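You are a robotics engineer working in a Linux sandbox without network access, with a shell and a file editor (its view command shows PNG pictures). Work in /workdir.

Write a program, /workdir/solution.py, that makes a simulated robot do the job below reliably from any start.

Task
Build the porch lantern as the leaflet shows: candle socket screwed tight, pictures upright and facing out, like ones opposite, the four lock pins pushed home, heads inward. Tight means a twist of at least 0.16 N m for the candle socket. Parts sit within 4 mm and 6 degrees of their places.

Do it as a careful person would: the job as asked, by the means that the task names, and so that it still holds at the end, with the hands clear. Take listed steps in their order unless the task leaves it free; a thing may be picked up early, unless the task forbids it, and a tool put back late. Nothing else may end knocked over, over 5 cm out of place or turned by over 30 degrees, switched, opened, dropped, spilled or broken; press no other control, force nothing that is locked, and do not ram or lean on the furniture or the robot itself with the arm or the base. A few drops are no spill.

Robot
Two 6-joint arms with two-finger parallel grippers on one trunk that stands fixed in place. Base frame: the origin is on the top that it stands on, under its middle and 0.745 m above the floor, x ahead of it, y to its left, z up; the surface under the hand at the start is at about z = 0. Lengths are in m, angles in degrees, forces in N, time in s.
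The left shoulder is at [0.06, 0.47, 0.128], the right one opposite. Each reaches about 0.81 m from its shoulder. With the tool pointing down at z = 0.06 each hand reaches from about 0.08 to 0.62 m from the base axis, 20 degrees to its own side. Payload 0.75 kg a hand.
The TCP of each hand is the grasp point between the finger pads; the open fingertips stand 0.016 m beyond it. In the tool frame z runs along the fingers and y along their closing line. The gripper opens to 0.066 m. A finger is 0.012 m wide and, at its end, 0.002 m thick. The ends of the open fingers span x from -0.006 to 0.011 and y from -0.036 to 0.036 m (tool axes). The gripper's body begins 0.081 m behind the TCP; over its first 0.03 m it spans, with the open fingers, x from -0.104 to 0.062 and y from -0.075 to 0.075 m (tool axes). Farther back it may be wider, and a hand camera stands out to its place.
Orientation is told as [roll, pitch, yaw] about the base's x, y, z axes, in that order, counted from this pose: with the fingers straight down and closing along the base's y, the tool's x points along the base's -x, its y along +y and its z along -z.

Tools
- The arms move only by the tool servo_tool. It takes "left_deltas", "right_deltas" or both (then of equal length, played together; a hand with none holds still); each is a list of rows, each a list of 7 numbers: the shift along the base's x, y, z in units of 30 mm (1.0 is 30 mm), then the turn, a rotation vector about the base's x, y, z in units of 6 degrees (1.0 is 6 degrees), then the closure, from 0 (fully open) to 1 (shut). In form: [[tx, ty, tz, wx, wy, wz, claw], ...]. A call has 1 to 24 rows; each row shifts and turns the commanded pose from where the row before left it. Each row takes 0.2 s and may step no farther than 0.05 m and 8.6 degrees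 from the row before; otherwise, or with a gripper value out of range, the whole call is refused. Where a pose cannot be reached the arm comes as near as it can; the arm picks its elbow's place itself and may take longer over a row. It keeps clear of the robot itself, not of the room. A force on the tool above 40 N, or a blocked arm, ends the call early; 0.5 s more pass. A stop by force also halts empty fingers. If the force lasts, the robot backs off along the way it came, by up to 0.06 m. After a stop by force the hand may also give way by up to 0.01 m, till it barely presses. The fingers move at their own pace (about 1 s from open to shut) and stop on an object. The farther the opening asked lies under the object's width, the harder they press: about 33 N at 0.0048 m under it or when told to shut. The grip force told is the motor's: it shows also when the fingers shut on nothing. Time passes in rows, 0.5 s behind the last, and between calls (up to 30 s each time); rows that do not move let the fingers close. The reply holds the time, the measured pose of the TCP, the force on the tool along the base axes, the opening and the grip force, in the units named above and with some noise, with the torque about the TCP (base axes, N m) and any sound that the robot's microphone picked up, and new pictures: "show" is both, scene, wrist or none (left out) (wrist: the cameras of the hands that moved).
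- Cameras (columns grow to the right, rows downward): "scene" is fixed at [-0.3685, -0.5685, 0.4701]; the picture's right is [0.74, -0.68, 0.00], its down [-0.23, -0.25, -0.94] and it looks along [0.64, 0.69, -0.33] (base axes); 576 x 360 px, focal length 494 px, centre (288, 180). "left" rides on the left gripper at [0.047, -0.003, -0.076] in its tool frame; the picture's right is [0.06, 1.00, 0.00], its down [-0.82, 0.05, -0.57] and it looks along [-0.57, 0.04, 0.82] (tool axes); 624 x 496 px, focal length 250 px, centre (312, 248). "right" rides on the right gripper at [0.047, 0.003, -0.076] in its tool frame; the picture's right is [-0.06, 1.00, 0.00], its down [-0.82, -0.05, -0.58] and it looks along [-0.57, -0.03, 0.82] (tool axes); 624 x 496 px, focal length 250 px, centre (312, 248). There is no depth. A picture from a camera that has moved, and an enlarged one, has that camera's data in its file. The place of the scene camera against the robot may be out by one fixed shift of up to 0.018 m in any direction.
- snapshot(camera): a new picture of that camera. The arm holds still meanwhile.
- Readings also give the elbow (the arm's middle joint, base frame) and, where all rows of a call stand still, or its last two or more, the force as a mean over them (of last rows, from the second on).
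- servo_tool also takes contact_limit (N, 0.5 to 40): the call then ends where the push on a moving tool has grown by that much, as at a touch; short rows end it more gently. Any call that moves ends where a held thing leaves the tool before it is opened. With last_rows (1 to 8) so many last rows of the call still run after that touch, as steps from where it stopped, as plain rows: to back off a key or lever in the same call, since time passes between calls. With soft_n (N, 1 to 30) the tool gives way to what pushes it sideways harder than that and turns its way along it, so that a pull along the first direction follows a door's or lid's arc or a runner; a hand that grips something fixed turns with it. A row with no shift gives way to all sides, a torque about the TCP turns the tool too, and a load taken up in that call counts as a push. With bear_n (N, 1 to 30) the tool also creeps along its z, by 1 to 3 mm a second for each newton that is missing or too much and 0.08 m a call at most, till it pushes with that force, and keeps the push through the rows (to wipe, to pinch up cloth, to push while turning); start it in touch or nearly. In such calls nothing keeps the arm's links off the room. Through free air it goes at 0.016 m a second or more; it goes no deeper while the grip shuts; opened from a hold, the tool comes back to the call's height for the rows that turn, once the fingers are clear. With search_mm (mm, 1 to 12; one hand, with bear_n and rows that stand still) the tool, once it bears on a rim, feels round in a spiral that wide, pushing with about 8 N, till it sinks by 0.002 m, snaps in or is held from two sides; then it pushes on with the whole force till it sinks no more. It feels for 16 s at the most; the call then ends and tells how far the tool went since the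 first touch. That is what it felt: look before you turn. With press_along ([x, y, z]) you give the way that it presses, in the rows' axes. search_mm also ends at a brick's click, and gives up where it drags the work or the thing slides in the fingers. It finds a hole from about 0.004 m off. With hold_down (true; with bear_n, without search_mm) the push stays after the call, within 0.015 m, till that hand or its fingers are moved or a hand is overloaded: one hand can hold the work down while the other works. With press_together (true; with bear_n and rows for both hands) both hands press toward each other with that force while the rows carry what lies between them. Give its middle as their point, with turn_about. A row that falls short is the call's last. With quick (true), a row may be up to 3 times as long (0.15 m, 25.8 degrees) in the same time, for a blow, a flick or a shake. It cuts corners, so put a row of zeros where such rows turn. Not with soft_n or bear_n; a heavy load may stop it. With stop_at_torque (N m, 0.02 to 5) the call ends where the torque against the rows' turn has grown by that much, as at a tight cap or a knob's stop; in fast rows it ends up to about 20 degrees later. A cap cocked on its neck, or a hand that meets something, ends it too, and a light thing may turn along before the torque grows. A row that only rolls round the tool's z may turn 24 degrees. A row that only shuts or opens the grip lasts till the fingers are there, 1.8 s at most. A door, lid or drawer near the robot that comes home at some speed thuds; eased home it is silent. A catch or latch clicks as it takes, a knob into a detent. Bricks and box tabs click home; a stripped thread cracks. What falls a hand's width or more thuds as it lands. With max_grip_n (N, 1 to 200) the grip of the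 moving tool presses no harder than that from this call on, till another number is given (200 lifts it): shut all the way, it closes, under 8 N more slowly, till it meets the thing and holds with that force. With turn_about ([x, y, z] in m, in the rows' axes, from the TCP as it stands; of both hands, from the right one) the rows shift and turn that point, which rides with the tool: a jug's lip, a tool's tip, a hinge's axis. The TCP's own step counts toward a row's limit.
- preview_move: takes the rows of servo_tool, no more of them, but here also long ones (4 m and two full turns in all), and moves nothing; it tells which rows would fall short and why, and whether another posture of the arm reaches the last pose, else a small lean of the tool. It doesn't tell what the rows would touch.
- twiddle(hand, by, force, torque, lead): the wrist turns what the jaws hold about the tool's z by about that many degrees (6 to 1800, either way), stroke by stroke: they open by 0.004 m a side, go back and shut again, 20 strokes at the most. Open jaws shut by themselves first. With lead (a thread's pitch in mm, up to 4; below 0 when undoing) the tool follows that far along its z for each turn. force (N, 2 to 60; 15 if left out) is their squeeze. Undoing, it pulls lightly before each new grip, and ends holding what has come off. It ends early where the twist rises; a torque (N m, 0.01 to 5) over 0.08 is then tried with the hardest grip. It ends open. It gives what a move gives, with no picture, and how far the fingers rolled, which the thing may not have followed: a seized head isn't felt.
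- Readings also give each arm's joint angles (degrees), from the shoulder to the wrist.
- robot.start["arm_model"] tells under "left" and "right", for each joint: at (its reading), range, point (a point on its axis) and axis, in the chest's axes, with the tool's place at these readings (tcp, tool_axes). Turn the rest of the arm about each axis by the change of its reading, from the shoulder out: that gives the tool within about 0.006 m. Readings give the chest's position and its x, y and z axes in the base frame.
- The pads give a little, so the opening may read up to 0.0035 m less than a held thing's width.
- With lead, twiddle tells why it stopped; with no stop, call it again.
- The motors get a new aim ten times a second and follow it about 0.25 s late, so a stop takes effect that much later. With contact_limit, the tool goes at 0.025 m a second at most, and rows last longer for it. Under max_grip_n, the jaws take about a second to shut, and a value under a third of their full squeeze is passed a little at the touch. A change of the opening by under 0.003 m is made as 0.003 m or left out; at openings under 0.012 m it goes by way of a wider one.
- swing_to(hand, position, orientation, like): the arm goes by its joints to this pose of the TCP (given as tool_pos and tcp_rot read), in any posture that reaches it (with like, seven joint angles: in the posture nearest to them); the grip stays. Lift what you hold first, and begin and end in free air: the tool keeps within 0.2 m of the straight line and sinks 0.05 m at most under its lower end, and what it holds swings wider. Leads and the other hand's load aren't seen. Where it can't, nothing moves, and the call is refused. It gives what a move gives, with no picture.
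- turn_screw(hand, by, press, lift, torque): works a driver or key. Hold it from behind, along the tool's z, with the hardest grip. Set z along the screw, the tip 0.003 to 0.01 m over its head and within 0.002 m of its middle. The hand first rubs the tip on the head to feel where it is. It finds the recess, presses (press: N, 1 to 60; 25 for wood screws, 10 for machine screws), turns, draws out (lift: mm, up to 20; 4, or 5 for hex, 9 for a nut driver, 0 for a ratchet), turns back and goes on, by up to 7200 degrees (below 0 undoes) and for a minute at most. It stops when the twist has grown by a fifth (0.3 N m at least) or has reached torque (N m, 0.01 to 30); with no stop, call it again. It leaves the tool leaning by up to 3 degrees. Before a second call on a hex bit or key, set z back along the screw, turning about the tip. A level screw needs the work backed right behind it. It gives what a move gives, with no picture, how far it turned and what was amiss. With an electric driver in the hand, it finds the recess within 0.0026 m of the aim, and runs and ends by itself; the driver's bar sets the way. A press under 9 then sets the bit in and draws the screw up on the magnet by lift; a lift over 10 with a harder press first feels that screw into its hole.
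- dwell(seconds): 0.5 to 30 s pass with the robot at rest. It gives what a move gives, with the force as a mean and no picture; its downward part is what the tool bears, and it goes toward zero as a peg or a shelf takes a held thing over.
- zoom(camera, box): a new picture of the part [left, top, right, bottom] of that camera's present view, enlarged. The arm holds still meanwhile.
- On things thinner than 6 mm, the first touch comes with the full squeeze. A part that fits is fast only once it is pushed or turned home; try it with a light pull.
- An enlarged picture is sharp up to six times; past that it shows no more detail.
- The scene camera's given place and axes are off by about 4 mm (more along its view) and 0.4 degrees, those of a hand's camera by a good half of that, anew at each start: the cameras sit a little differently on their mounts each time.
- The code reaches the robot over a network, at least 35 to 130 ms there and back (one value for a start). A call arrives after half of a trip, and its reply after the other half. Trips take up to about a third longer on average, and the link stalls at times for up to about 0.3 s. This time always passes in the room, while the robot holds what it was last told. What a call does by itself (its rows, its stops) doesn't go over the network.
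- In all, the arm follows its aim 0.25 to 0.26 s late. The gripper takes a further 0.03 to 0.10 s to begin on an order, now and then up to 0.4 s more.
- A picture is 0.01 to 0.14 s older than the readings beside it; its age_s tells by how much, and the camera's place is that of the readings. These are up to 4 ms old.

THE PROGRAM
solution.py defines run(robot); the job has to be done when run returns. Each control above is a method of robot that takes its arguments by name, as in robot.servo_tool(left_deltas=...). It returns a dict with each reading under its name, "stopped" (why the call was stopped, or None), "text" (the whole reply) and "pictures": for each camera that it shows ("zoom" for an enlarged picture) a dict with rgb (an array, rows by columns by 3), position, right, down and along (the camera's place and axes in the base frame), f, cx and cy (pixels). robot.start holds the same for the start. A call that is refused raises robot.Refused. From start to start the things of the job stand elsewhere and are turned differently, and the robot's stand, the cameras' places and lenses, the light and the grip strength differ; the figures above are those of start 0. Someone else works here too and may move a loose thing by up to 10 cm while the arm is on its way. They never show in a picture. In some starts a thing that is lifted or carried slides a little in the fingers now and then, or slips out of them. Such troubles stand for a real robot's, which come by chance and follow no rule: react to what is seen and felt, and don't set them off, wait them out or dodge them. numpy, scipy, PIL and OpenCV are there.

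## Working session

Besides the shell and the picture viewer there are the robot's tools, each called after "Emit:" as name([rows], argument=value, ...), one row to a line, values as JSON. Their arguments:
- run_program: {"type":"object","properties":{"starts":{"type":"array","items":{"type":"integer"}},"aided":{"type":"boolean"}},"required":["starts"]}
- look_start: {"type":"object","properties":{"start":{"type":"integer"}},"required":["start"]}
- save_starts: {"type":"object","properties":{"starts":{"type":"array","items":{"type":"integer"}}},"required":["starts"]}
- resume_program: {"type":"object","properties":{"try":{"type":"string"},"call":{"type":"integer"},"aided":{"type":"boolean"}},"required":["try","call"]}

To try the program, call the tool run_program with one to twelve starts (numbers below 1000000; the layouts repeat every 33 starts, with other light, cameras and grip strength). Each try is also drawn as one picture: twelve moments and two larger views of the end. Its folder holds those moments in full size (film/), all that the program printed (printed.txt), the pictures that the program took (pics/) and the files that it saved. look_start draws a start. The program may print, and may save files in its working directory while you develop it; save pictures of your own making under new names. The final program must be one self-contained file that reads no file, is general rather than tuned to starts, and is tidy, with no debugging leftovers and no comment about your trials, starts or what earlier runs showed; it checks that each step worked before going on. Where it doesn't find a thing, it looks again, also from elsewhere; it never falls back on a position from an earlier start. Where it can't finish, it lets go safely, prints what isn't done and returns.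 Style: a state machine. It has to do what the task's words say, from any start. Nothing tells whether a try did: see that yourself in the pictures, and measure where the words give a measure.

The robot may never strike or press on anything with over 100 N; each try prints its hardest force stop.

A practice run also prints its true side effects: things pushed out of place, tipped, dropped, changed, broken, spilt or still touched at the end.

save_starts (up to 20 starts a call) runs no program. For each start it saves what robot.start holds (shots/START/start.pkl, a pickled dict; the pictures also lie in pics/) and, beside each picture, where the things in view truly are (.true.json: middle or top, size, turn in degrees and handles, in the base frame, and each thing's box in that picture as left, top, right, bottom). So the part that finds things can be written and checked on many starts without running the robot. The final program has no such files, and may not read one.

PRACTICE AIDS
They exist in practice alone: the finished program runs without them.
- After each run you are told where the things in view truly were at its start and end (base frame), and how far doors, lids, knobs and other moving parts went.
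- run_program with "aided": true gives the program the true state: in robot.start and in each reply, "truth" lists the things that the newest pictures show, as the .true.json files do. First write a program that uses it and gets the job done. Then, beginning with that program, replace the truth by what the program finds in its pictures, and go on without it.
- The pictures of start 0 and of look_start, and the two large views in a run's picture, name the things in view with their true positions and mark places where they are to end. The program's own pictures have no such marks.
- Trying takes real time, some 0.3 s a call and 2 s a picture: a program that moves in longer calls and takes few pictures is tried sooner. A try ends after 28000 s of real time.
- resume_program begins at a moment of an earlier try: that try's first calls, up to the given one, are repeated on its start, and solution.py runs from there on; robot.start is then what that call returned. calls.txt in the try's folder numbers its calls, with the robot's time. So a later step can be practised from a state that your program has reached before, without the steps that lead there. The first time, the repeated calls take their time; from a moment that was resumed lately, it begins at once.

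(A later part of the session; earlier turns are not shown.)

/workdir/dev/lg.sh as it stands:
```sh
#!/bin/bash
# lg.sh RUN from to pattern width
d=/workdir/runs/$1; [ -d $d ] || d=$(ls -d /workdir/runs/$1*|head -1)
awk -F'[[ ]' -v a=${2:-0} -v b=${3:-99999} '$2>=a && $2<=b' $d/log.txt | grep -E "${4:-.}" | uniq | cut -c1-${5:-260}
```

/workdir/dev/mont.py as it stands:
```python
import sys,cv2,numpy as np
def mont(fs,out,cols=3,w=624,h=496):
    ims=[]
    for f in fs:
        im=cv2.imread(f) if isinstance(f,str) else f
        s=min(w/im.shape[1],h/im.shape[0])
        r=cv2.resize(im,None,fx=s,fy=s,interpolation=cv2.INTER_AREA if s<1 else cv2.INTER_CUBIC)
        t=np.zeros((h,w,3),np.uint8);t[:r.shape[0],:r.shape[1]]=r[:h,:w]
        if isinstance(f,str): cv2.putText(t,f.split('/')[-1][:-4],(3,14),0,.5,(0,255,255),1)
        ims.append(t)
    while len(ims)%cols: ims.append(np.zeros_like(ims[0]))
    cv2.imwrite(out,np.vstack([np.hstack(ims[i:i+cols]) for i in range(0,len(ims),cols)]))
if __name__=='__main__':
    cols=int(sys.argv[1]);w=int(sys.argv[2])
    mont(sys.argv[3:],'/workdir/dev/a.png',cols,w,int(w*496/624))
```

```bash
cd /workdir; n=$(grep -m1 "slipped" runs/036_start253/log.txt | cut -d' ' -f1 | tr -d '['); dev/lg.sh 036_start253 $((n-22)) $((n+3)) . 250; tail -n +$((n-1)) runs/036_start253/calls.txt | head -4 | cut -c1-300; echo; dev/lg.sh 036_start98 0 9999 "MOVE (base|frame)|PLAN.*(None|base|frame)" 150 | head; n=$(grep -m1 "FAILED" runs/036_start98/log.txt | cut -d' ' -f1 | tr -d '['); dev/lg.sh 036_start98 $((n-22)) $((n+1)) . 250
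```

```text
[160 p68 311s]  mv l 1  at [213.3 -80.2  94.9] miss [-0.5  0.5 -8.1] [0.7 0.3 0. ] F [-7.0, 23.3, -5.3] Mz 0.02 w 56.0 eq [0.0, 0.5, 0.6, -0.2, -0.4, -0.0] sag [0.1, 0.3, 0.9, -0.0, -0.2, -0.1]
[161 p69 311s] o069 left z3.1 socket 395 0.91 s1.6 1.2
[163 p69 314s]  mv l 4  at [213.7 -79.3  46.3] miss [ -0.1   1.  -11.8] [ 1.2  0.1 -0.2] F [6.2, -26.4, 1.2] Mz 0.01 w 56.0 eq [-0.0, 1.4, -0.4, 0.2, 0.2, 0.1] sag [0.1, 0.6, 0.7, 0.0, -0.1, -0.0]
[164 p69 315s]  mv l 1  at [213.8 -79.3  46.7] miss [  0.    1.  -11.5] [1.  0.6 0. ] F [7.3, -27.1, 1.0] Mz -0.06 w 56.0 eq [0.1, 1.3, -0.3, -0.3, 0.1, 0.1] sag [0.1, 0.9, 0.6, -0.1, -0.1, 0.0]
[165 p70 315s] o070 left z2.3 socket 394 0.94 s0.7 0.2
[165 p70 315s] == grasp real 480 cpu 58
[171 p70 322s]  adv l left -1.1 (lat|left|F) 2.0|14.0|-1 1.7|7.1|0 1.2|5.0|-0 0.8|3.5|-0 1.2|1.5|0 1.0|-1.1|-0 rot [-0.1 -0.   0. ] w 56.0
[172 p70 324s]  grip l 0.0 -> 40.9 33.9 shift [0.1 0.1 0. ]
[173 p71 324s] o071 left z2.0 socket 342 0.94 s1.4 1.9
[179 p71 331s]  adv l left -3.6 (lat|left|F) 1.1|15.4|6 1.4|13.2|8 0.4|7.2|6 0.8|4.7|4 0.4|1.3|8 1.9|-3.6|2 rot [-0.1  0.1 -0.1] w 40.9
[180 p72 331s] o072 left z2.0 socket 331 0.93 s0.1 0.0
[180 p72 331s] == carry real 502 cpu 59
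[182 p72 332s] FAILED carry the socket slipped out of the left hand
[182 p72 332s] == recover real 514 cpu 59
[184 p72 339s] == choose real 516 cpu 59
[184 p72 339s] == survey real 516 cpu 59
[185 p72 341s]  grip l 66.0 -> 66.1 0.1 shift [ 0.  -0.2  1.1]
181 332.1 s swing_to
182 337.6 s servo_tool
183 338.4 s swing_to
184 339.2 s swing_to

[640 p129 960s] PLAN 3.1 frame left grip13 lean0 [-2.  0. 19.] -> [120. 160.   0.] short0 0s
[640 p129 960s] PLAN 1.2 frame left grip2 lean16 [-0.  0. 20.] -> [453.  98. 174.] short0 0s
[640 p129 960s] PLAN 4.1 panel0 right grip198 lean45 [52. -0. 74.] -> [180.   0. 100.] short0 THEN panel0 left grip25 lean40 [ -5.   0. 141.] -> None 
[771 p151 1124s] PLAN 5.5 panel3 right grip201 lean90 [57. -0. 68.] -> [159.  99. 107.] short0 THEN panel3 left grip112 lean40 [-12.  -0. 141.] -> Non
[999 p189 1441s] PLAN 7.9 panel1 right grip91 lean8 [ -1.   0. 142.] -> [ 180. -120.  100.] short0 THEN panel1 left grip200 lean75 [56. -0. 70.] -> No
[1057 p198 1529s] PLAN 6.3 panel1 left grip200 lean75 [56. -0. 70.] -> [ 180. -120.  100.] short0 THEN panel1 right grip38 lean56 [-41.   0. 140.] -> 
[1158 p219 1679s] PLAN 1.2 frame left grip2 lean16 [-0.  0. 20.] -> [454.  96. 174.] short0 0s
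[1158 p219 1679s] MOVE frame left grip2 lean16 [-0.  0. 20.] -> [454.  96. 174.] short0
[1190 p221 1722s] PLAN 1.3 frame left grip3 lean24 [-2.  0. 21.] -> [454.  96. 174.] short0 0s
[1190 p221 1722s] MOVE frame left grip3 lean24 [-2.  0. 21.] -> [454.  96. 174.] short0
[1166 p220 1699s] o220 left z1.3 frame 357 0.70 s1.1 0.4
[1168 p220 1702s]  mv l 4  at [442.2 531.2  46.1] miss [-2.1 -0.5  1.7] [ 0.1 -0.3  0. ] F [2.4, 0.8, 5.3] Mz 0.13 w 38.0 eq [-0.1, -0.7, 0.6, 0.2, -0.2, -0.3] sag [-0.0, 0.6, 0.4, -0.1, 0.2, -0.1]
[1169 p221 1702s] o221 left z1.0 frame 231 0.65 s3.3 1.0|frame 231 0.66 s0.9 1.0|frame 231 0.66 s0.4 1.1 JUMP
[1169 p221 1702s] == grasp real 3132 cpu 244
[1178 p221 1711s]  adv l left 7.5 (lat|left|F) 4.4|22.4|3 3.5|18.0|3 1.0|14.0|4 1.4|10.2|4 4.2|9.0|6 4.3|7.6|12 4.3|7.7|17 4.3|7.6|23 4.3|7.5|27 rot [ 0.3 -1.1 -0.1] w 38.4
[1188 p221 1721s]  adv l left 0.1 (lat|left|F) 0.1|24.9|-16 3.3|24.5|-6 5.5|24.5|0 6.8|24.2|6 6.8|22.0|8 4.2|17.9|5 2.9|13.3|7 0.7|7.1|6 2.0|3.3|7 0.2|0.1|8 rot [ 0.1 -0.  -0.2] w 38.0
[1188 p221 1721s] FAILED grasp the fingers did not get round the frame
[1188 p221 1721s] == recover real 3159 cpu 244
```

```bash
cd /workdir; grep "^\[[0-9]* p[0-9]* [0-9]*s\] base " runs/036_start98/log.txt | head -1 | cut -c1-700; python dev/mont.py 2 700 runs/036_start98/o220.jpg runs/036_start98/o221.jpg runs/036_start110/o262.jpg runs/036_start110/o278.jpg; cat src/f_find.py
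```

```text
[158 p70 294s] base [453  99  21] 45; frame [450 538  22] 37; socket [159 106  14] -0; candle [ 274 -165   37] 0; postholder [407 338  16] 79; panelholder [ 444 -105   13] 81; leaflet [678 148 132] -1; post0 [432 299 105] 77; post1 [445 363 105] 84; post2 [381 377 106] 78; post3 [369 313 106] 78; panel0 [ 512 -116   77] 81; panel1 [ 462 -108   77] 81; panel2 [ 418 -100   77] 81; panel3 [382 -94  77] 81; pin0 [278   2   8] 152; pin1 [226 317   8] 61; pin2 [215 477   8] 120; pin3 [281 165   8] 118
# ---------------------------------------------------------------- finding things by colour

TABLE_HUE = np.array([0.25, 0.32])
# Ranges of log brightness, log red/green and log green/blue, counted from the table's colour.
COLOURS = {
    'dark': ((-0.95, -0.1), (-0.14, 0.08), (-0.34, -0.11)),
    'red': ((-1.8, 0.2), (0.12, 0.9), (-0.25, 0.3)),
    'brass': ((-1.6, 0.6), (-0.15, 0.4), (0.17, 1.5)),
    'wood': ((0.22, 1.2), (-0.3, -0.06), (-0.15, 0.06)),
    'wax': ((0.25, 1.2), (-0.3, -0.11), (-0.25, -0.08)),
    'paper': ((0.05, 1.3), (-0.42, -0.13), (-0.48, -0.16)),
    'maple': ((-1.8, 0.3), (0.5, 2.5), (-0.6, 0.3)),
    'pine': ((-2.0, 0.0), (-1.6, -0.42), (-0.4, 0.6)),
}


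def log_colours(rgb):
    logs = np.log(cv2.GaussianBlur(rgb.astype(np.float32), (0, 0), 0.7) + 8)
    return np.dstack([logs.mean(2), logs[..., 0] - logs[..., 1], logs[..., 1] - logs[..., 2]])


def in_work_area(points):
    return ((points[..., :2] > WORK_AREA[0]) & (points[..., :2] < WORK_AREA[1])).all(-1)


class Pattern:
    """Points of a resting shape that show its colour from above, and points that do not."""

    def __init__(self, shape, colour, marks, blanks, step, least, height=0.0, yaws=None):
        self.shape, self.colour, self.least, self.height = shape, colour, least, height * MM
        self.marks, self.blanks, self.step = np.vstack(marks) * MM, np.vstack(blanks) * MM, step * MM
        reach = norm((self.marks - self.marks[0])[:, :2], axis=1).max()
        count = int(2 * np.pi / shape.symmetry * reach / self.step) + 1 if shape.symmetry else 1
        self.yaws = np.arange(count) * 2 * np.pi / max(shape.symmetry, 1) / count if yaws is None else yaws


def lattice(xs, ys, zs):
    return np.array(list(itertools.product(xs, ys, zs)), float)


def border(half, z, count=4):
    return along(np.array(outline(rectangle(half, half, z))), np.full(4, count))[0]


def post_set_shape():
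    """The holder with its posts, as far as they look the same in any turn."""
    solids, edges = [box(56, 56, 0, 31)], wires(box(56, 56, 0, 31))
    for x, y, z in POST_PLACES:
        shaft, head = box(11, 11, z, z + POST_BODY, x, y), box(6, 6, z + POST_BODY, z + POST_TOP, x, y)
        solids += [shaft, head]
        edges += wires(shaft) + uprights(head)
    return Shape(solids, edges, symmetry=4)


def rail_shape():
    """The top rail of a panel, which shows from above however the panels hide each other."""
    rail = box(PANEL_HALF_WIDTH, 2.5, PANEL_HEIGHT - 9, PANEL_HEIGHT)
    return Shape([rail], outline(rail[4:]) + uprights(rail), symmetry=2)


PATTERNS = {
    'base': Pattern(BASE, 'dark', [lattice((12, -12, 34, -34), (20, -20, 36, -36), [BASE_TOP]),
                                   border(70, BASE_TOP)], [border(92, BASE_TOP)], 7, 0.72),
    'leaflet': Pattern(LEAFLET, 'paper', [on_leaflet((0, -100, 100, -200, 200), (10, 50, 130, 200, 290))],
                       [lattice([-14], np.arange(-200, 201, 50), [0]), on_leaflet((-228, 228), (0, 15, 30))],
                       10, 0.5, yaws=np.arange(-24, 25, 3) * DEG),
    'post holder': Pattern(post_set_shape(), 'red',
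                           [place + lattice([0], [0], (165, 135, 100, 60, 15)) for place in POST_PLACES],
                           [lattice((-60, 0, 60), (-32, 32), (100, 165)),
                            lattice((-32, 32), (-60, 0, 60), (100, 165)),
                            POST_PLACES + (0, 0, 190)], 5, 0.5),
    'panel': Pattern(rail_shape(), 'wood',
                     [lattice((0, -12, 12, -24, 24, -36, 36, -49, 49), [0], [PANEL_HEIGHT])],
                     [lattice((-30, 0, 30), (-9, 9), [PANEL_HEIGHT]),
                      lattice((-59, -58, 58, 59), (-1, 1), [PANEL_HEIGHT])], 2, 0.65, RACK_FLOOR),
    'frame': Pattern(FRAME, 'dark', [lattice((35, -35), [0], [12]), border(68, 12), border(53, 12, 3)],
                     [border(88, 12), lattice((-25, 0, 25), (-29, 29), [12])], 6, 0.6),
    'socket': Pattern(SOCKET, 'brass', [[(0, 0, 28)], circle(16, 29, 12)], [circle(30, 26, 12)], 3, 0.55),
    'candle': Pattern(CANDLE, 'wax', [circle(9, 50, 6), circle(14, 50, 10)], [circle(25, 50, 12)],
                      3, 0.5),
    'pin': Pattern(PIN, 'wood', [[(-7, 0, 16)], lattice((-10, -4), (-3, 3), [16]),
                                 lattice((8, 12, 16, 20, 23), [0], [6])],
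                   [lattice((12, 20), (-8, 8), [6]), [(33, 0, 6), (-21, 0, 16), (-7, 12, 16),
                                                      (-7, -12, 16)]], 1.6, 0.55),
}


class Colours:
    """A picture's colours, counted from the table's, and which pixels show no known thing."""

    def __init__(self, world, picture):
        self.picture, self.where = picture, picture.camera.pose()
        self.values = log_colours(picture.rgb)
        grid = np.stack(np.meshgrid(*(np.arange(3, size + 3, 6) for size in picture.size)), -1)
        ground = self.on_plane(grid.reshape(-1, 2), 0.0)
        clear = ~world.screen(picture.camera, self.where)(apply(inverse(self.where), ground))
        self.clear = clear.reshape(grid.shape[:2])
        cells = np.minimum(grid.reshape(-1, 2), picture.size - 1)[clear & in_work_area(ground)]
        table = self.values[cells[:, 1], cells[:, 0]]
        table = table[(np.abs(table[:, 1:] - TABLE_HUE) < 0.09).all(1)]
        if len(table) > 700:
            picture.camera.table_colours.append(np.median(table, axis=0))
        self.values -= np.median(picture.camera.table_colours or [(4.75, *TABLE_HUE)], axis=0)

    def on_plane(self, pixels, height):
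        """Where the pixels' rays meet a level plane, or else a point far along them."""
        rays = np.c_[(pixels - self.picture.centre) / self.picture.focal, np.ones(len(pixels))]
        rays = rays @ self.where[:3, :3].T
        length = (self.where[2, 3] - height) / np.maximum(-rays[:, 2:], 1e-6)
        return self.where[:3, 3] + rays * np.clip(length, 0.01, 2)

    def mask(self, colour):
        low, high = np.array(COLOURS[colour]).T
        return ((self.values > low) & (self.values < high)).all(2)

    def sample(self, mask, points):
        """The mask at points of the base frame, and which of them can be told."""
        pixels = self.picture.project(apply(inverse(self.where), points))
        x, y = np.moveaxis(np.clip(pixels.round(), 0, self.picture.size - 1).astype(int), -1, 0)
        return mask[y, x], self.picture.contains(pixels, 0) & self.clear[y // 6, x // 6]

    def candidates(self, pattern, count=4):
        """The resting poses at which a pattern matches best."""
        mask = self.mask(pattern.colour)
        y, x = np.nonzero(mask)
        keys = self.on_plane(np.c_[x, y][self.clear[y // 6, x // 6]], pattern.marks[0, 2] + pattern.height)
        keys = keys[in_work_area(keys)]
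        keys = keys[np.unique(np.round(keys[:, :2] / pattern.step) @ (1, 4096), return_index=True)[1]]
        keys = keys[RANDOM.permutation(len(keys))[:2500]]
        scores, poses = [], []
        for yaw in pattern.yaws:
            origins = keys - rot_z(yaw) @ pattern.marks[0]
            score = np.zeros(len(keys))
            for points, sign, share in ((pattern.marks, 1, 0.75), (pattern.blanks, -1, 0.5)):
                hits, told = self.sample(mask, origins[:, None] + points @ rot_z(yaw).T)
                score += sign * (hits & told).sum(1) / np.maximum(told.sum(1), 1)
                score -= told.mean(1) < share
            scores.append(score)
            poses.append(np.c_[origins[:, :2], np.full(len(keys), yaw)])
        scores, poses, found = np.concatenate(scores), np.concatenate(poses), []
        while len(found) < count and len(scores) and scores.max() > pattern.least:
            x, y, yaw = poses[(scores + 1e-3 * RANDOM.random(len(scores))).argmax()]
            found.append(pose((x, y, pattern.height), rot_z(yaw)))
            scores[norm(poses[:, :2] - (x, y), axis=1) < min(pattern.shape.radius, 0.025) + 3 * pattern.step] = -1
        return found
```

View /workdir/dev/a.png

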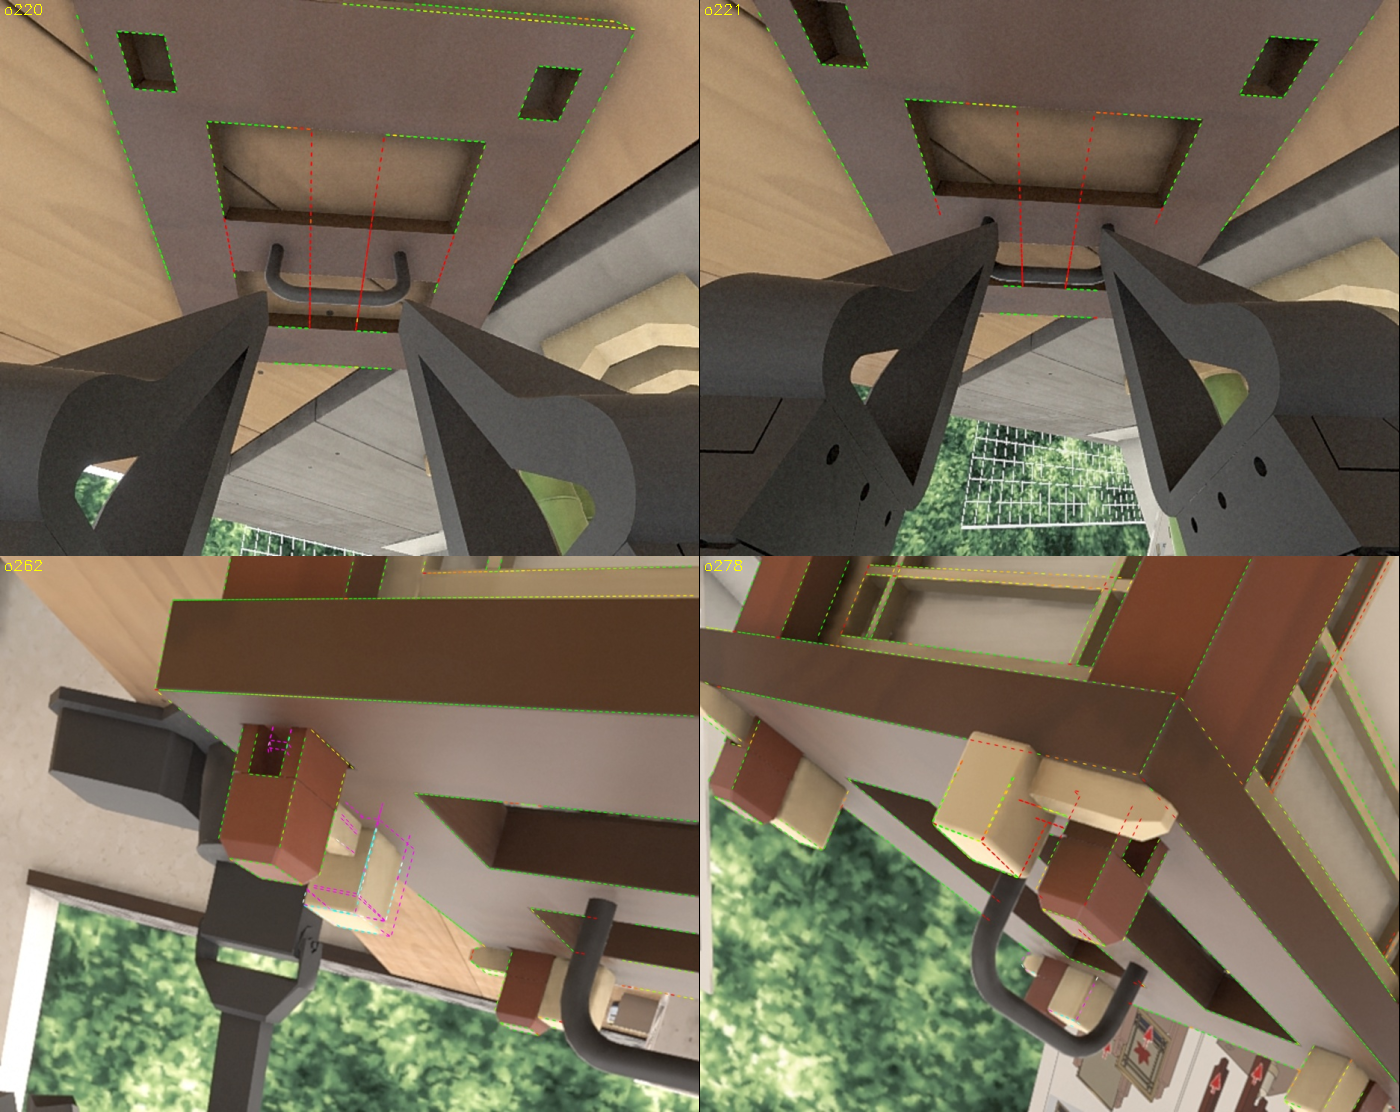

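```bash
cd /workdir; dev/lg.sh 036_start110 1436 1497 "adv|doubt|grip|==|o2" 235 | cut -d' ' -f1,4-; python dev/mont.py 3 520 runs/036_start110/o25[3-8].jpg
```

```text
[1439 == align real 4130 cpu 311
[1440 o243 left z2.0 Gbase 320 0.68 s0.9 0.3|post0 32 0.71 s0.3 0.1|pin2 22 0.64 s0.6 0.4|frame 165 0.69 s0.8 0.2|post1 39 0.90 s0.7 0.3
[1440  doubt 1.41 miss [[3.3, -8.6, 2.6]] inhand [-0.   0.9  0.1  0.3  0.1 -0.1]
[1441 o244 left z2.0 Gbase 208 0.66 s0.5 0.0|post0 18 0.83 s0.3 0.1|pin2 22 0.72 s0.7 0.5|frame 127 0.70 s0.3 0.1
[1442 o245 scene z6.0 Gbase 829 0.74 s1.9 0.1|post0 80 0.84 s0.4 0.1|frame 302 0.88 s1.4 0.2|panelholder 41 0.73 s0.3 0.2|post1 31 0.85 s0.3 0.1|post2 41 0.40 s0.7 BAD 0.1|post3 14 0.79 s0.2 0.0|panel0 248 0.68 s2.6 0.4|pin
[1442  doubt 1.29 miss [[3.2, -8.4, 2.4]] inhand [-0.   1.  -0.4 -0.4  0.1 -0.1]
[1443 o246 scene z6.0 Gbase 887 0.73 s1.2 0.1|post0 92 0.89 s0.6 0.1|frame 303 0.88 s0.9 0.1|panelholder 59 0.67 s1.0 0.2|post1 39 0.86 s0.3 0.0|post2 52 0.42 s1.6 BAD 0.2|post3 14 0.78 s0.2 0.0|panel0 272 0.69 s3.3 0.4|pin
[1443  doubt 1.29 miss [[3.3, -8.4, 2.4]] inhand [-0.   1.  -0.4 -0.4  0.1 -0.1]
[1447 o247 right z5.3 Gbase 785 0.72 s2.0 1.2|post0 161 0.78 s1.6 1.2|pin2 89 0.53 s2.1 2.3|pin2 88 0.56 s1.7 2.4|pin2 86 0.68 s1.5 5.8 JUMP|frame 323 0.78 s0.5 0.1|post3 26 0.60 s0.5 0.1|panel2 198 0.76 s1.0 0.3|pin3 15 0.
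[1447  doubt 3.04 miss [[7.4, -5.1, 4.1]] inhand [ 0.4 -4.6 -0.5 -0.2  0.6  0.1]
[1448 o248 right z5.4 Gbase 599 0.76 s0.6 0.1|post0 146 0.76 s0.4 0.1|pin2 85 0.70 s1.8 2.5|frame 278 0.77 s0.5 0.1|panel2 78 0.80 s0.1 0.0|postholder 38 0.76 s2.3 0.9|pin3 49 0.77 s0.8 0.1
[1448  doubt 2.57 miss [[9.6, -4.2, 3.1]] inhand [ 0.6 -6.9 -1.4 -0.4  0.8  0. ]
[1453 o249 right z6.0 Gbase 599 0.78 s0.9 0.7|pin2 29 0.72 s1.1 0.5|frame 385 0.90 s2.4 1.0|post1 41 0.87 s0.8 0.2|pin0 103 0.45 s2.0 BAD 0.4
[1453  doubt 0.70 miss [[7.7, -4.8, 5.9]] inhand [ 0.5 -5.7 -1.   0.6 -0.5  2.2]
[1454 o250 right z6.0 Gbase 618 0.79 s0.7 0.1|pin2 27 0.70 s0.7 0.1|pin2 26 0.82 s0.6 0.5 JUMP|frame 413 0.91 s0.6 0.1|post1 44 0.87 s0.5 0.1|pin0 102 0.41 s1.6 BAD 0.3
[1454  doubt 0.71 miss [[7.3, -4.9, 5.5]] inhand [ 0.5 -5.5 -1.5  0.6 -0.7  2.5]
[1454 == insert real 4255 cpu 332
[1456  adv l left -2.6 (lat|left|F) 3.4|2.2|5 0.7|-2.6|4 rot [0.5 0.3 0.8] w 12.7
[1457 o251 left z1.9 Gbase 338 0.69 s1.0 0.2|post0 17 0.90 s0.1 0.0|pin2 29 0.00 s0.0 BAD 0.0|frame 181 0.76 s0.3 0.1|post1 36 0.94 s0.5 0.1
[1457  doubt 0.73 miss [[4.1, -7.7, -2.4]] inhand [ 0.5 -5.5 -1.5  0.6 -0.7  2.6]
[1458 o252 left z1.9 Gbase 230 0.66 s1.2 0.2|post0 17 0.87 s0.0 0.0|pin2 29 0.00 s0.0 BAD 0.0|frame 142 0.73 s0.3 0.1
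[1458  doubt 0.73 miss [[3.9, -7.6, -2.2]] inhand [ 0.5 -5.5 -1.6  0.6 -0.7  2.6]
[1459 o253 right z6.0 Gbase 635 0.76 s2.0 0.4|post0 25 0.84 s1.3 0.3|pin2 12 0.02 s0.1 BAD 0.0|frame 392 0.91 s1.8 0.3|post1 51 0.86 s0.3 0.0|pin0 102 0.50 s2.2 0.4
[1459  doubt 0.72 miss [[3.9, -7.6, -2.1]] inhand [ 0.5 -5.4 -1.5  0.6 -0.7  2.6]
[1460 o254 right z6.0 Gbase 659 0.76 s1.0 0.2|post0 25 0.91 s0.7 0.1|pin2 12 0.03 s0.3 BAD 0.1|pin2 16 0.44 s2.9 BAD 3.0|pin2 28 0.72 s2.4 9.2 JUMP|frame 406 0.91 s1.2 0.1|post1 55 0.80 s0.4 0.1|pin0 102 0.52 s1.3 0.2
[1460  doubt 1.17 miss [[8.2, -6.2, 5.6]] inhand [  0.8 -10.5   6.1   1.1  -0.8   3.6]
[1463 o255 right z5.0 Gbase 384 0.70 s0.7 0.4|post0 29 0.80 s0.7 0.5|pin2 60 0.14 s1.4 BAD 0.6|frame 193 0.87 s0.9 0.2|post1 50 0.84 s0.5 0.1|pin0 87 0.48 s1.1 0.2
[1463  doubt 1.17 miss [[6.7, -5.7, 6.1]] inhand [  0.8 -10.5   6.1   1.1  -0.8   3.6]
[1464 o256 right z5.5 Gbase 326 0.73 s0.7 0.1|post0 31 0.81 s0.4 0.1|pin2 69 0.13 s1.5 BAD 0.8|frame 194 0.84 s0.8 0.1|post1 36 0.80 s0.3 0.0|pin0 54 0.48 s0.8 BAD 0.1
[1464  doubt 1.17 miss [[6.7, -5.7, 6.1]] inhand [  0.8 -10.5   6.1   1.1  -0.8   3.6]
[1469 o257 right z5.6 Gbase 515 0.79 s0.9 0.3|post0 98 0.75 s0.3 0.2|pin2 25 0.24 s0.1 BAD 0.1|pin2 25 0.24 s0.1 BAD 0.1|pin2 67 0.83 s2.1 7.6 JUMP|frame 307 0.89 s0.8 0.2|panel2 71 0.86 s0.5 0.1
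[1469  doubt 2.30 miss [[2.5, -4.7, 1.8]] inhand [ 2.5 -7.1 -0.5  0.8 -0.4  3.5]
[1470 o258 right z5.7 Gbase 494 0.81 s0.6 0.1|post0 122 0.75 s0.5 0.1|pin2 67 0.83 s0.4 0.6|frame 213 0.89 s0.3 0.0|panel2 136 0.79 s0.4 0.1
[1470  doubt 2.06 miss [[2.8, -4.4, 1.7]] inhand [ 2.7 -7.5 -0.5  0.7 -0.4  3.5]
[1478  adv l left 0.2 (lat|left|F) 1.7|11.4|15 1.4|9.3|17 0.2|7.2|15 0.4|5.7|15 0.9|4.3|16 1.3|2.9|16 1.2|1.1|15 1.4|0.2|16 rot [ 0.   0.2 -0.1] w 12.7
[1478  doubt 2.06 miss [[-3.2, 6.1, 0.1]] inhand [ 2.7 -7.5 -0.5  0.7 -0.4  3.5]
[1478 == press real 4389 cpu 349
[1479  adv l left 0.2 (lat|left|F) 1.8|0.2|19 rot [-0.2  0.2 -0.2] w 12.7
[1479 == release real 4392 cpu 349
[1481  grip l 22.0 -> 21.8 0.1 shift [0.3 0.2 0.1]
[1485  adv l left -2.2 (lat|left|F) 0.8|22.1|5 0.6|13.0|6 0.9|6.6|6 0.2|-2.2|6 rot [-0.4 -0.1 -0. ] w 21.8
[1485 == verify real 4409 cpu 349
[1486 o259 left z2.3 Gbase 471 0.50 s2.0 1.3|pin2 78 0.31 s2.1 BAD 5.8|frame 197 0.80 s1.1 1.2|post0 45 0.56 s1.1 0.2|post1 14 0.76 s1.6 0.7|socket 27 0.74 s0.6 0.2
[1487 o260 scene z6.0 Gbase 950 0.78 s1.4 0.4|pin2 15 0.48 s2.7 BAD 4.7|frame 308 0.86 s1.4 0.3|panelholder 57 0.73 s0.1 0.0|post0 86 0.92 s0.6 0.1|post1 42 0.83 s1.3 0.2|post2 48 0.85 s0.8 0.1|post3 14 0.69 s0.8 0.1|panel0
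[1488  grip l 66.0 -> 66.0 0.0 shift [-0.3 -0.2  0.5]
[1493 o261 left z3.9 Gbase 1432 0.70 s2.1 0.3|pin2 114 0.34 s2.6 BAD 8.4|frame 466 0.80 s1.1 0.3|post0 99 0.86 s1.5 0.3|post2 121 0.85 s1.0 0.2|post3 12 0.77 s0.0 0.0|panel0 55 0.59 s0.0 0.0|panel2 350 0.89 s1.3 0.3|pin3 48
[1497 o262 left z3.3 Gbase 777 0.69 s2.7 0.3|Gbase 783 0.71 s1.1 0.6|Gbase 785 0.71 s0.7 0.7 JUMP|pin2 68 0.31 s2.2 BAD 4.9|frame 417 0.85 s0.9 0.2|post0 104 0.92 s0.7 0.1|post1 22 0.88 s0.5 0.1|panel0 54 0.62 s0.7 0.2|pin0
[1497 == recover real 4487 cpu 363
```

View /workdir/dev/a.png

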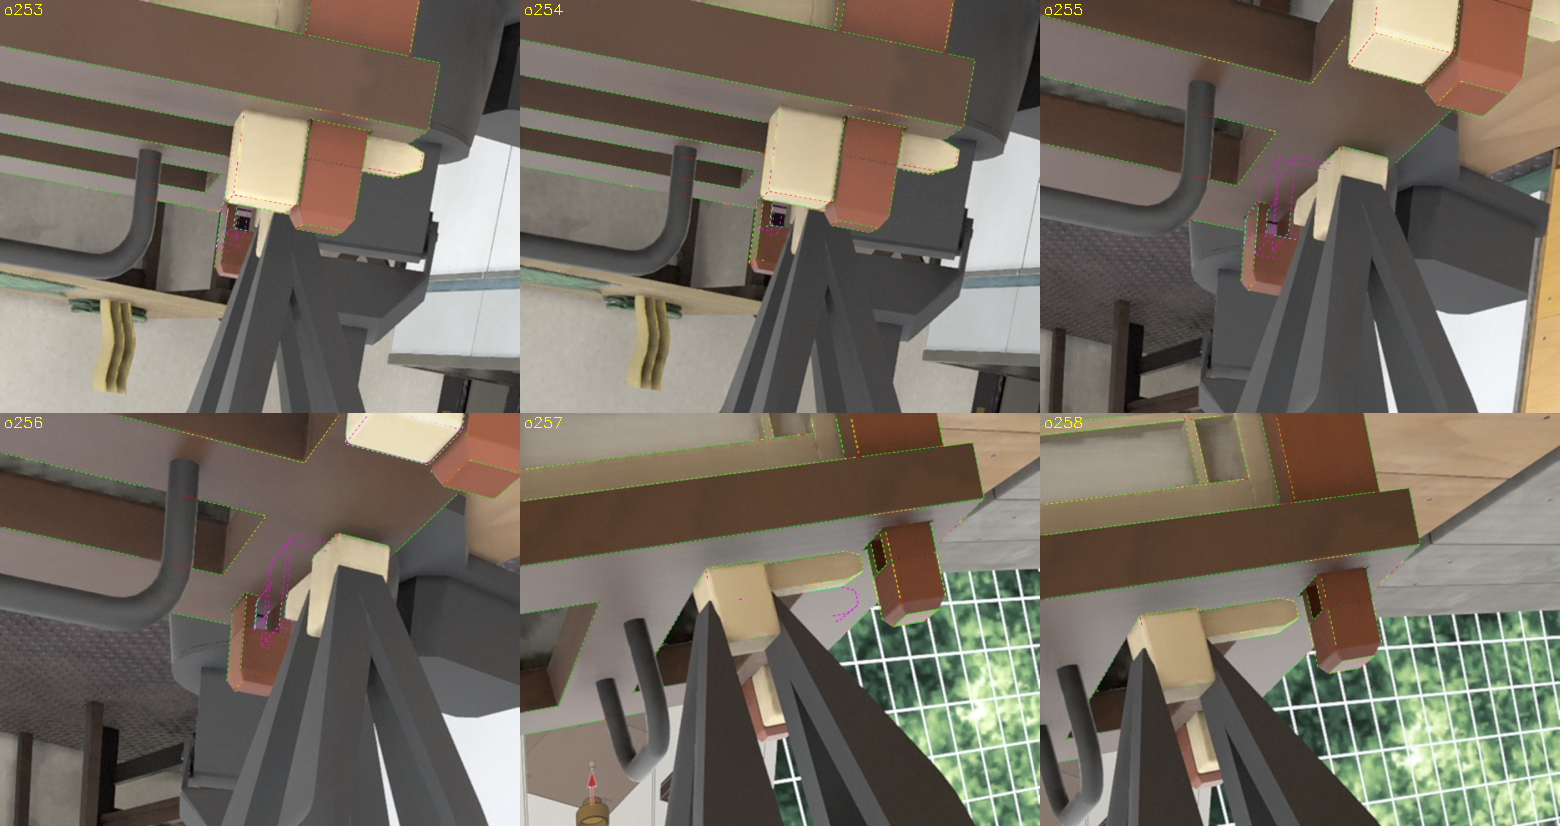

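```bash
cd /workdir; python dev/mont.py 3 560 runs/036_start110/o24[13789].jpg runs/036_start110/o251.jpg; dev/lg.sh 036_start110 1410 1440 "adv|grip|o2" 200 | cut -d' ' -f1,4-; cat src/c_vision.py
```

```text
[1410 o238 left z2.5 Gbase 417 0.50 s2.1 0.3|pin3 84 0.80 s1.1 0.7|frame 145 0.84 s1.7 0.5|post2 39 0.49 s1.7 BAD 0.3|postholder 100 0.58 s0.8 0.2|socket 26 0.82 s0.3 0.1
[1410 PLAN 2.5 pin2 left grip52 lean0 [-7.  2. 24.] -> [294. 123. 186.] short17 4s
[1410 MOVE pin2 left grip52 lean0 [-7.  2. 24.] -> [294. 123. 186.] short17
[1411  grip l 28.0 -> 27.6 0.1 shift [-1.  -0.8  0.4]
[1415 o239 left z3.1 pin2 138 0.83 s0.7 0.4|postholder 92 0.88 s1.0 0.4
[1418 o240 left z2.4 pin2 122 0.79 s0.4 0.1|postholder 102 0.90 s0.4 0.1
[1426  adv l left 0.5 (lat|left|F) 1.1|22.1|4 0.6|19.8|3 0.2|16.1|4 0.8|13.3|4 0.4|9.7|5 0.4|6.0|4 0.3|2.2|4 0.5|0.5|4 rot [ 0.1 -0.1 -0.1] w 27.6
[1427  grip l 0.0 -> 12.7 33.3 shift [-1.  -0.  -1.9]
[1428 o241 left z1.9 pin2 23 0.86 s0.7 0.7|postholder 108 0.89 s0.6 0.1
[1434  adv l left -0.0 (lat|left|F) 1.5|15.5|1 3.6|13.9|3 1.2|11.2|5 0.9|9.1|4 1.2|5.7|6 0.4|-0.0|7 rot [ 0.1  0.4 -0.1] w 12.7
[1435 o242 left z1.9 pin2 22 0.85 s0.3 0.4|postholder 100 0.90 s0.3 0.1
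[1440 o243 left z2.0 Gbase 320 0.68 s0.9 0.3|post0 32 0.71 s0.3 0.1|pin2 22 0.64 s0.6 0.4|frame 165 0.69 s0.8 0.2|post1 39 0.90 s0.7 0.3
# ---------------------------------------------------------------- pictures

BINS = 8
OPPONENT = np.array([[1 / 3, 1 / 3, 1 / 3], [1.2, -1.2, 0], [0.5, 0.5, -1]], np.float32)


class Lens:
    """The pinhole model of a picture."""

    def __init__(self, data):
        self.focal = data['f']
        self.centre = np.array([data['cx'], data['cy']]) - 0.5
        self.size = np.array(np.shape(data['rgb'])[1::-1])

    def project(self, points):
        """Pixels of points in the camera's frame; points behind it land far outside."""
        depth = points[..., 2:]
        pixels = points[..., :2] / np.maximum(depth, 0.005) * self.focal + self.centre
        return np.where(depth > 0.005, pixels, -1e4)

    def contains(self, pixels, border=3):
        return ((pixels > border) & (pixels < self.size - 1 - border)).all(-1)


class Picture(Lens):
    """One camera picture with the edge measurements that are made in it."""

    def __init__(self, data, camera=None):
        super().__init__(data)
        self.camera, self.rgb, self.maps = camera, np.asarray(data['rgb'])[..., :3], {}
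        self.channels = cv2.GaussianBlur(self.rgb.astype(np.float32), (0, 0), 0.7) @ OPPONENT.T

    def edge_map(self, level):
        """Edge strength by direction, pooled over blocks of `level` pixels."""
        if 0 not in self.maps:
            dx, dy = (cv2.Sobel(self.channels, -1, *order) / 4 for order in ((1, 0), (0, 1)))
            xx, yy, xy = (dx * dx).sum(2), (dy * dy).sum(2), (dx * dy).sum(2)
            light = cv2.blur(self.channels[..., 0], (5, 5)) + 25
            strength = np.clip((np.sqrt(xx + yy) / light - 0.03) / 0.15, 0, 1)
            angle = np.arctan2(2 * xy, xx - yy) / 2
            self.maps[0] = [strength * np.cos(angle - np.float32(k * np.pi / BINS)) ** 12
                            for k in range(BINS)]
        if level not in self.maps:
            layers = []
            for layer in self.maps[0]:
                layer = cv2.dilate(layer, np.ones((level | 1, level | 1)))
                layer = cv2.resize(layer, None, fx=1 / level, fy=1 / level,
                                   interpolation=cv2.INTER_AREA)
                layer = cv2.GaussianBlur(layer, (0, 0), 1.2) - 0.7 * cv2.blur(layer, (11, 11))
                layers.append(np.pad(layer, 1))
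            self.maps[level] = np.array(layers)
        return self.maps[level]

    def edge_score(self, pixels, normals, level):
        """How well an edge of the given direction shows at each pixel."""
        layers = self.edge_map(level)
        bins = np.round(np.arctan2(normals[..., 1], normals[..., 0]) / np.pi * BINS).astype(int)
        cells = np.clip((pixels + 0.5) / level + 1, 0, np.array(layers.shape[:0:-1]) - 1).astype(int)
        return layers[bins % BINS, cells[..., 1], cells[..., 0]]

    def edges_near(self, pixels, normals, reach):
        """Offsets and strengths of the edges met along each normal."""
        steps = np.arange(-np.ceil(reach) - 2, np.ceil(reach) + 2.1, 0.5)
        tangents = normals[:, ::-1] * [1, -1]
        rows = []
        for side in (-2, -1, 0, 1, 2):
            grid = (pixels + side * tangents)[:, None] + normals[:, None] * steps[:, None]
            rows.append(cv2.remap(self.channels, grid.astype(np.float32), None, cv2.INTER_CUBIC,
                                  borderMode=cv2.BORDER_REPLICATE))
        profile = np.mean(rows, 0)
        slope = norm(profile[:, 4:] - profile[:, :-4], axis=2)
        slant = norm((rows[3] + rows[4] - rows[0] - rows[1])[:, 3:-3] / 3, axis=2)
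        light = (profile[:, 5:-1, 0] + profile[:, 1:-5, 0]) / 2 + 25
        before, middle, after = slope[:, :-2], slope[:, 1:-1], slope[:, 2:]
        peak = (middle > before) & (middle >= after)
        offsets = steps[3:-3] + 0.25 * (before - after) / np.minimum(before - 2 * middle + after, -1e-6)
        strength = np.clip(((middle - slant) / light - 0.02) / 0.06, 0, 1)
        return np.where(peak, offsets, 0), strength * peak


class EdgeSamples:
    """Points on the visible edges of a shape, and how they move in the picture with its pose."""

    def __init__(self, picture, shape, relative, hidden):
        eye = inverse(relative)[:3, 3]
        lines = shape.contours(eye)
        length = norm(lines[:, 1] - lines[:, 0], axis=1)
        depth = np.maximum(apply(relative, lines)[..., 2].mean(1), 0.04)
        ends = picture.project(apply(relative, lines))
        span = np.minimum(norm(ends[:, 1] - ends[:, 0], axis=1), length / depth * picture.focal)
        points, index = along(lines, span / 6)
        keep = picture.contains(picture.project(apply(relative, points)))
        keep[keep] = ~(shape.blocks(points[keep], eye, -0.2 * MM) | hidden(points[keep]))
        self.points, index = points[keep], index[keep]
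        self.repeats = np.maximum(np.round(span / 6) * np.clip(10 * MM / length, 1 / 3, None), 1)[index]
        seen = apply(relative, self.points)
        self.pixels = picture.project(seen)
        self.scale = picture.focal / seen[:, 2]
        rays = np.zeros((len(seen), 2, 3))
        rays[:, 0, 0] = rays[:, 1, 1] = 1
        rays[:, :, 2] = -seen[:, :2] / seen[:, 2:]
        shifts = rays @ relative[:3, :3] * self.scale[:, None, None]
        self.motion = np.concatenate([shifts, np.cross(self.points[:, None], shifts)], axis=2)
        tangents = (shifts @ (lines[index, 1] - lines[index, 0])[..., None])[..., 0]
        self.normals = tangents[:, ::-1] * [1, -1] / (norm(tangents, axis=1, keepdims=True) + 1e-12)
        self.across = (self.normals[:, None] @ self.motion)[:, 0]

    def __len__(self):
        return len(self.points)

    def doubt(self, covariance):
        """Typical standard deviation of the edges' places, in pixels."""
        return np.sqrt(np.percentile(((self.across @ covariance) * self.across).sum(1), 80))


class Fit:
    """A shape's pose in a camera's frame, found from the edges near a first guess."""

    def __init__(self, picture, shape, expected, covariance, hidden, guess):
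        self.relative, self.support, self.count, self.merit = guess, 0.0, 0, -np.inf
        stiffness = np.linalg.inv(covariance + spread(0.05, 0.02))
        for widths in ((3, 2.2, 1.6, 1.2, 1), (1.4, 1, 1)):
            samples = EdgeSamples(picture, shape, self.relative, lambda p: hidden(p, self.relative))
            if len(samples) < 10:
                return
            tolerance = np.hypot(0.6, 0.2 * MM * samples.scale)
            variance = 0.4 ** 2 + (0.2 * MM * samples.scale) ** 2 * samples.repeats
            offsets, strength = picture.edges_near(samples.pixels, samples.normals,
                                                   min(2.5 * widths[0] * tolerance.max(), 14))
            pull, step = stiffness @ difference(self.relative, expected), np.zeros(6)
            for width in widths:
                miss = (offsets - (samples.across @ step)[:, None]) / (width * tolerance[:, None])
                match = strength * np.exp(-miss ** 2 / 2)
                total = match.sum(1) + 1e-9
                weighted = samples.across.T * (total / (total + 0.3) / variance)
                self.information = weighted @ samples.across
                self.gradient = weighted @ ((match * offsets).sum(1) / total)
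                step = np.linalg.solve(self.information + stiffness, self.gradient + pull)
            self.gradient = self.gradient - self.information @ step
            self.relative = self.relative @ small_pose(step)
        self.samples, self.matches = samples, match.max(1)
        self.support, self.count = self.matches.mean(), len(samples)
        offset = difference(expected, self.relative)
        self.surprise = np.sqrt(offset @ stiffness @ offset)
        self.merit = self.support - 0.008 * self.surprise ** 2
        self.good = self.support > 0.45 + 2 / self.count and self.surprise < 6


def first_guesses(picture, samples, covariance, count=3):
    """Pose offsets within a covariance at which the edges match best, coarse to fine."""
    doubt = samples.doubt(covariance)
    if doubt < 1.5:
        return []
    some = np.linspace(0, len(samples) - 1, min(len(samples), 140)).astype(int)
    pixels, normals = samples.pixels[some], samples.normals[some]
    motion, across = samples.motion[some], samples.across[some]
    root = np.linalg.cholesky(covariance + spread(0.01, 0.01))
    gains, axes = np.linalg.eigh((across @ root).T @ (across @ root) / len(some))
    draws = RANDOM.normal(size=(2500, 6)) * 1.3
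    levels = [level for level in (8, 4, 2) if doubt > 2.5 * level or level == 2] + [2, 1]
    for level in levels:
        moved = pixels + (motion @ (root @ draws.T)).transpose(2, 0, 1)
        score = picture.edge_score(moved, normals, level).mean(1) - 0.002 * (draws ** 2).sum(1)
        order = np.argsort(-score)[:400]
        places, leaders = draws[order] @ (across @ root).T, []
        free = np.ones(len(order), bool)
        while free.any() and len(leaders) < 12:
            first = free.argmax()
            leaders.append(draws[order[first]])
            free &= np.sqrt(((places - places[first]) ** 2).mean(1)) > 1.5 * level
        jitter = np.minimum(0.6, 0.8 * level / np.sqrt(np.maximum(gains, 1e-9)))
        draws = np.repeat(leaders, 100, axis=0)
        draws += RANDOM.normal(size=draws.shape) * jitter @ axes.T * RANDOM.random((len(draws), 1))
    return [root @ leader for leader in leaders[:count]]


def fit_shape(picture, shape, expected, covariance, hidden, pinned=None):
    """The best fit of a shape near its expected pose, or None where too little of it shows."""
    samples = EdgeSamples(picture, shape, expected, lambda points: hidden(points, expected))
    if len(samples) < 10:
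        return None
    if pinned:
        hold = samples.across.T @ samples.across / len(samples) * 4 / pinned ** 2
        covariance = np.linalg.inv(np.linalg.inv(covariance + spread(0.05, 0.02)) + hold)
    guesses = [np.zeros(6)] + first_guesses(picture, samples, covariance)
    fits = [Fit(picture, shape, expected, covariance, hidden, expected @ small_pose(guess))
            for guess in guesses]
    best = max(fits, key=lambda fit: fit.merit)
    return best if best.count else None
```

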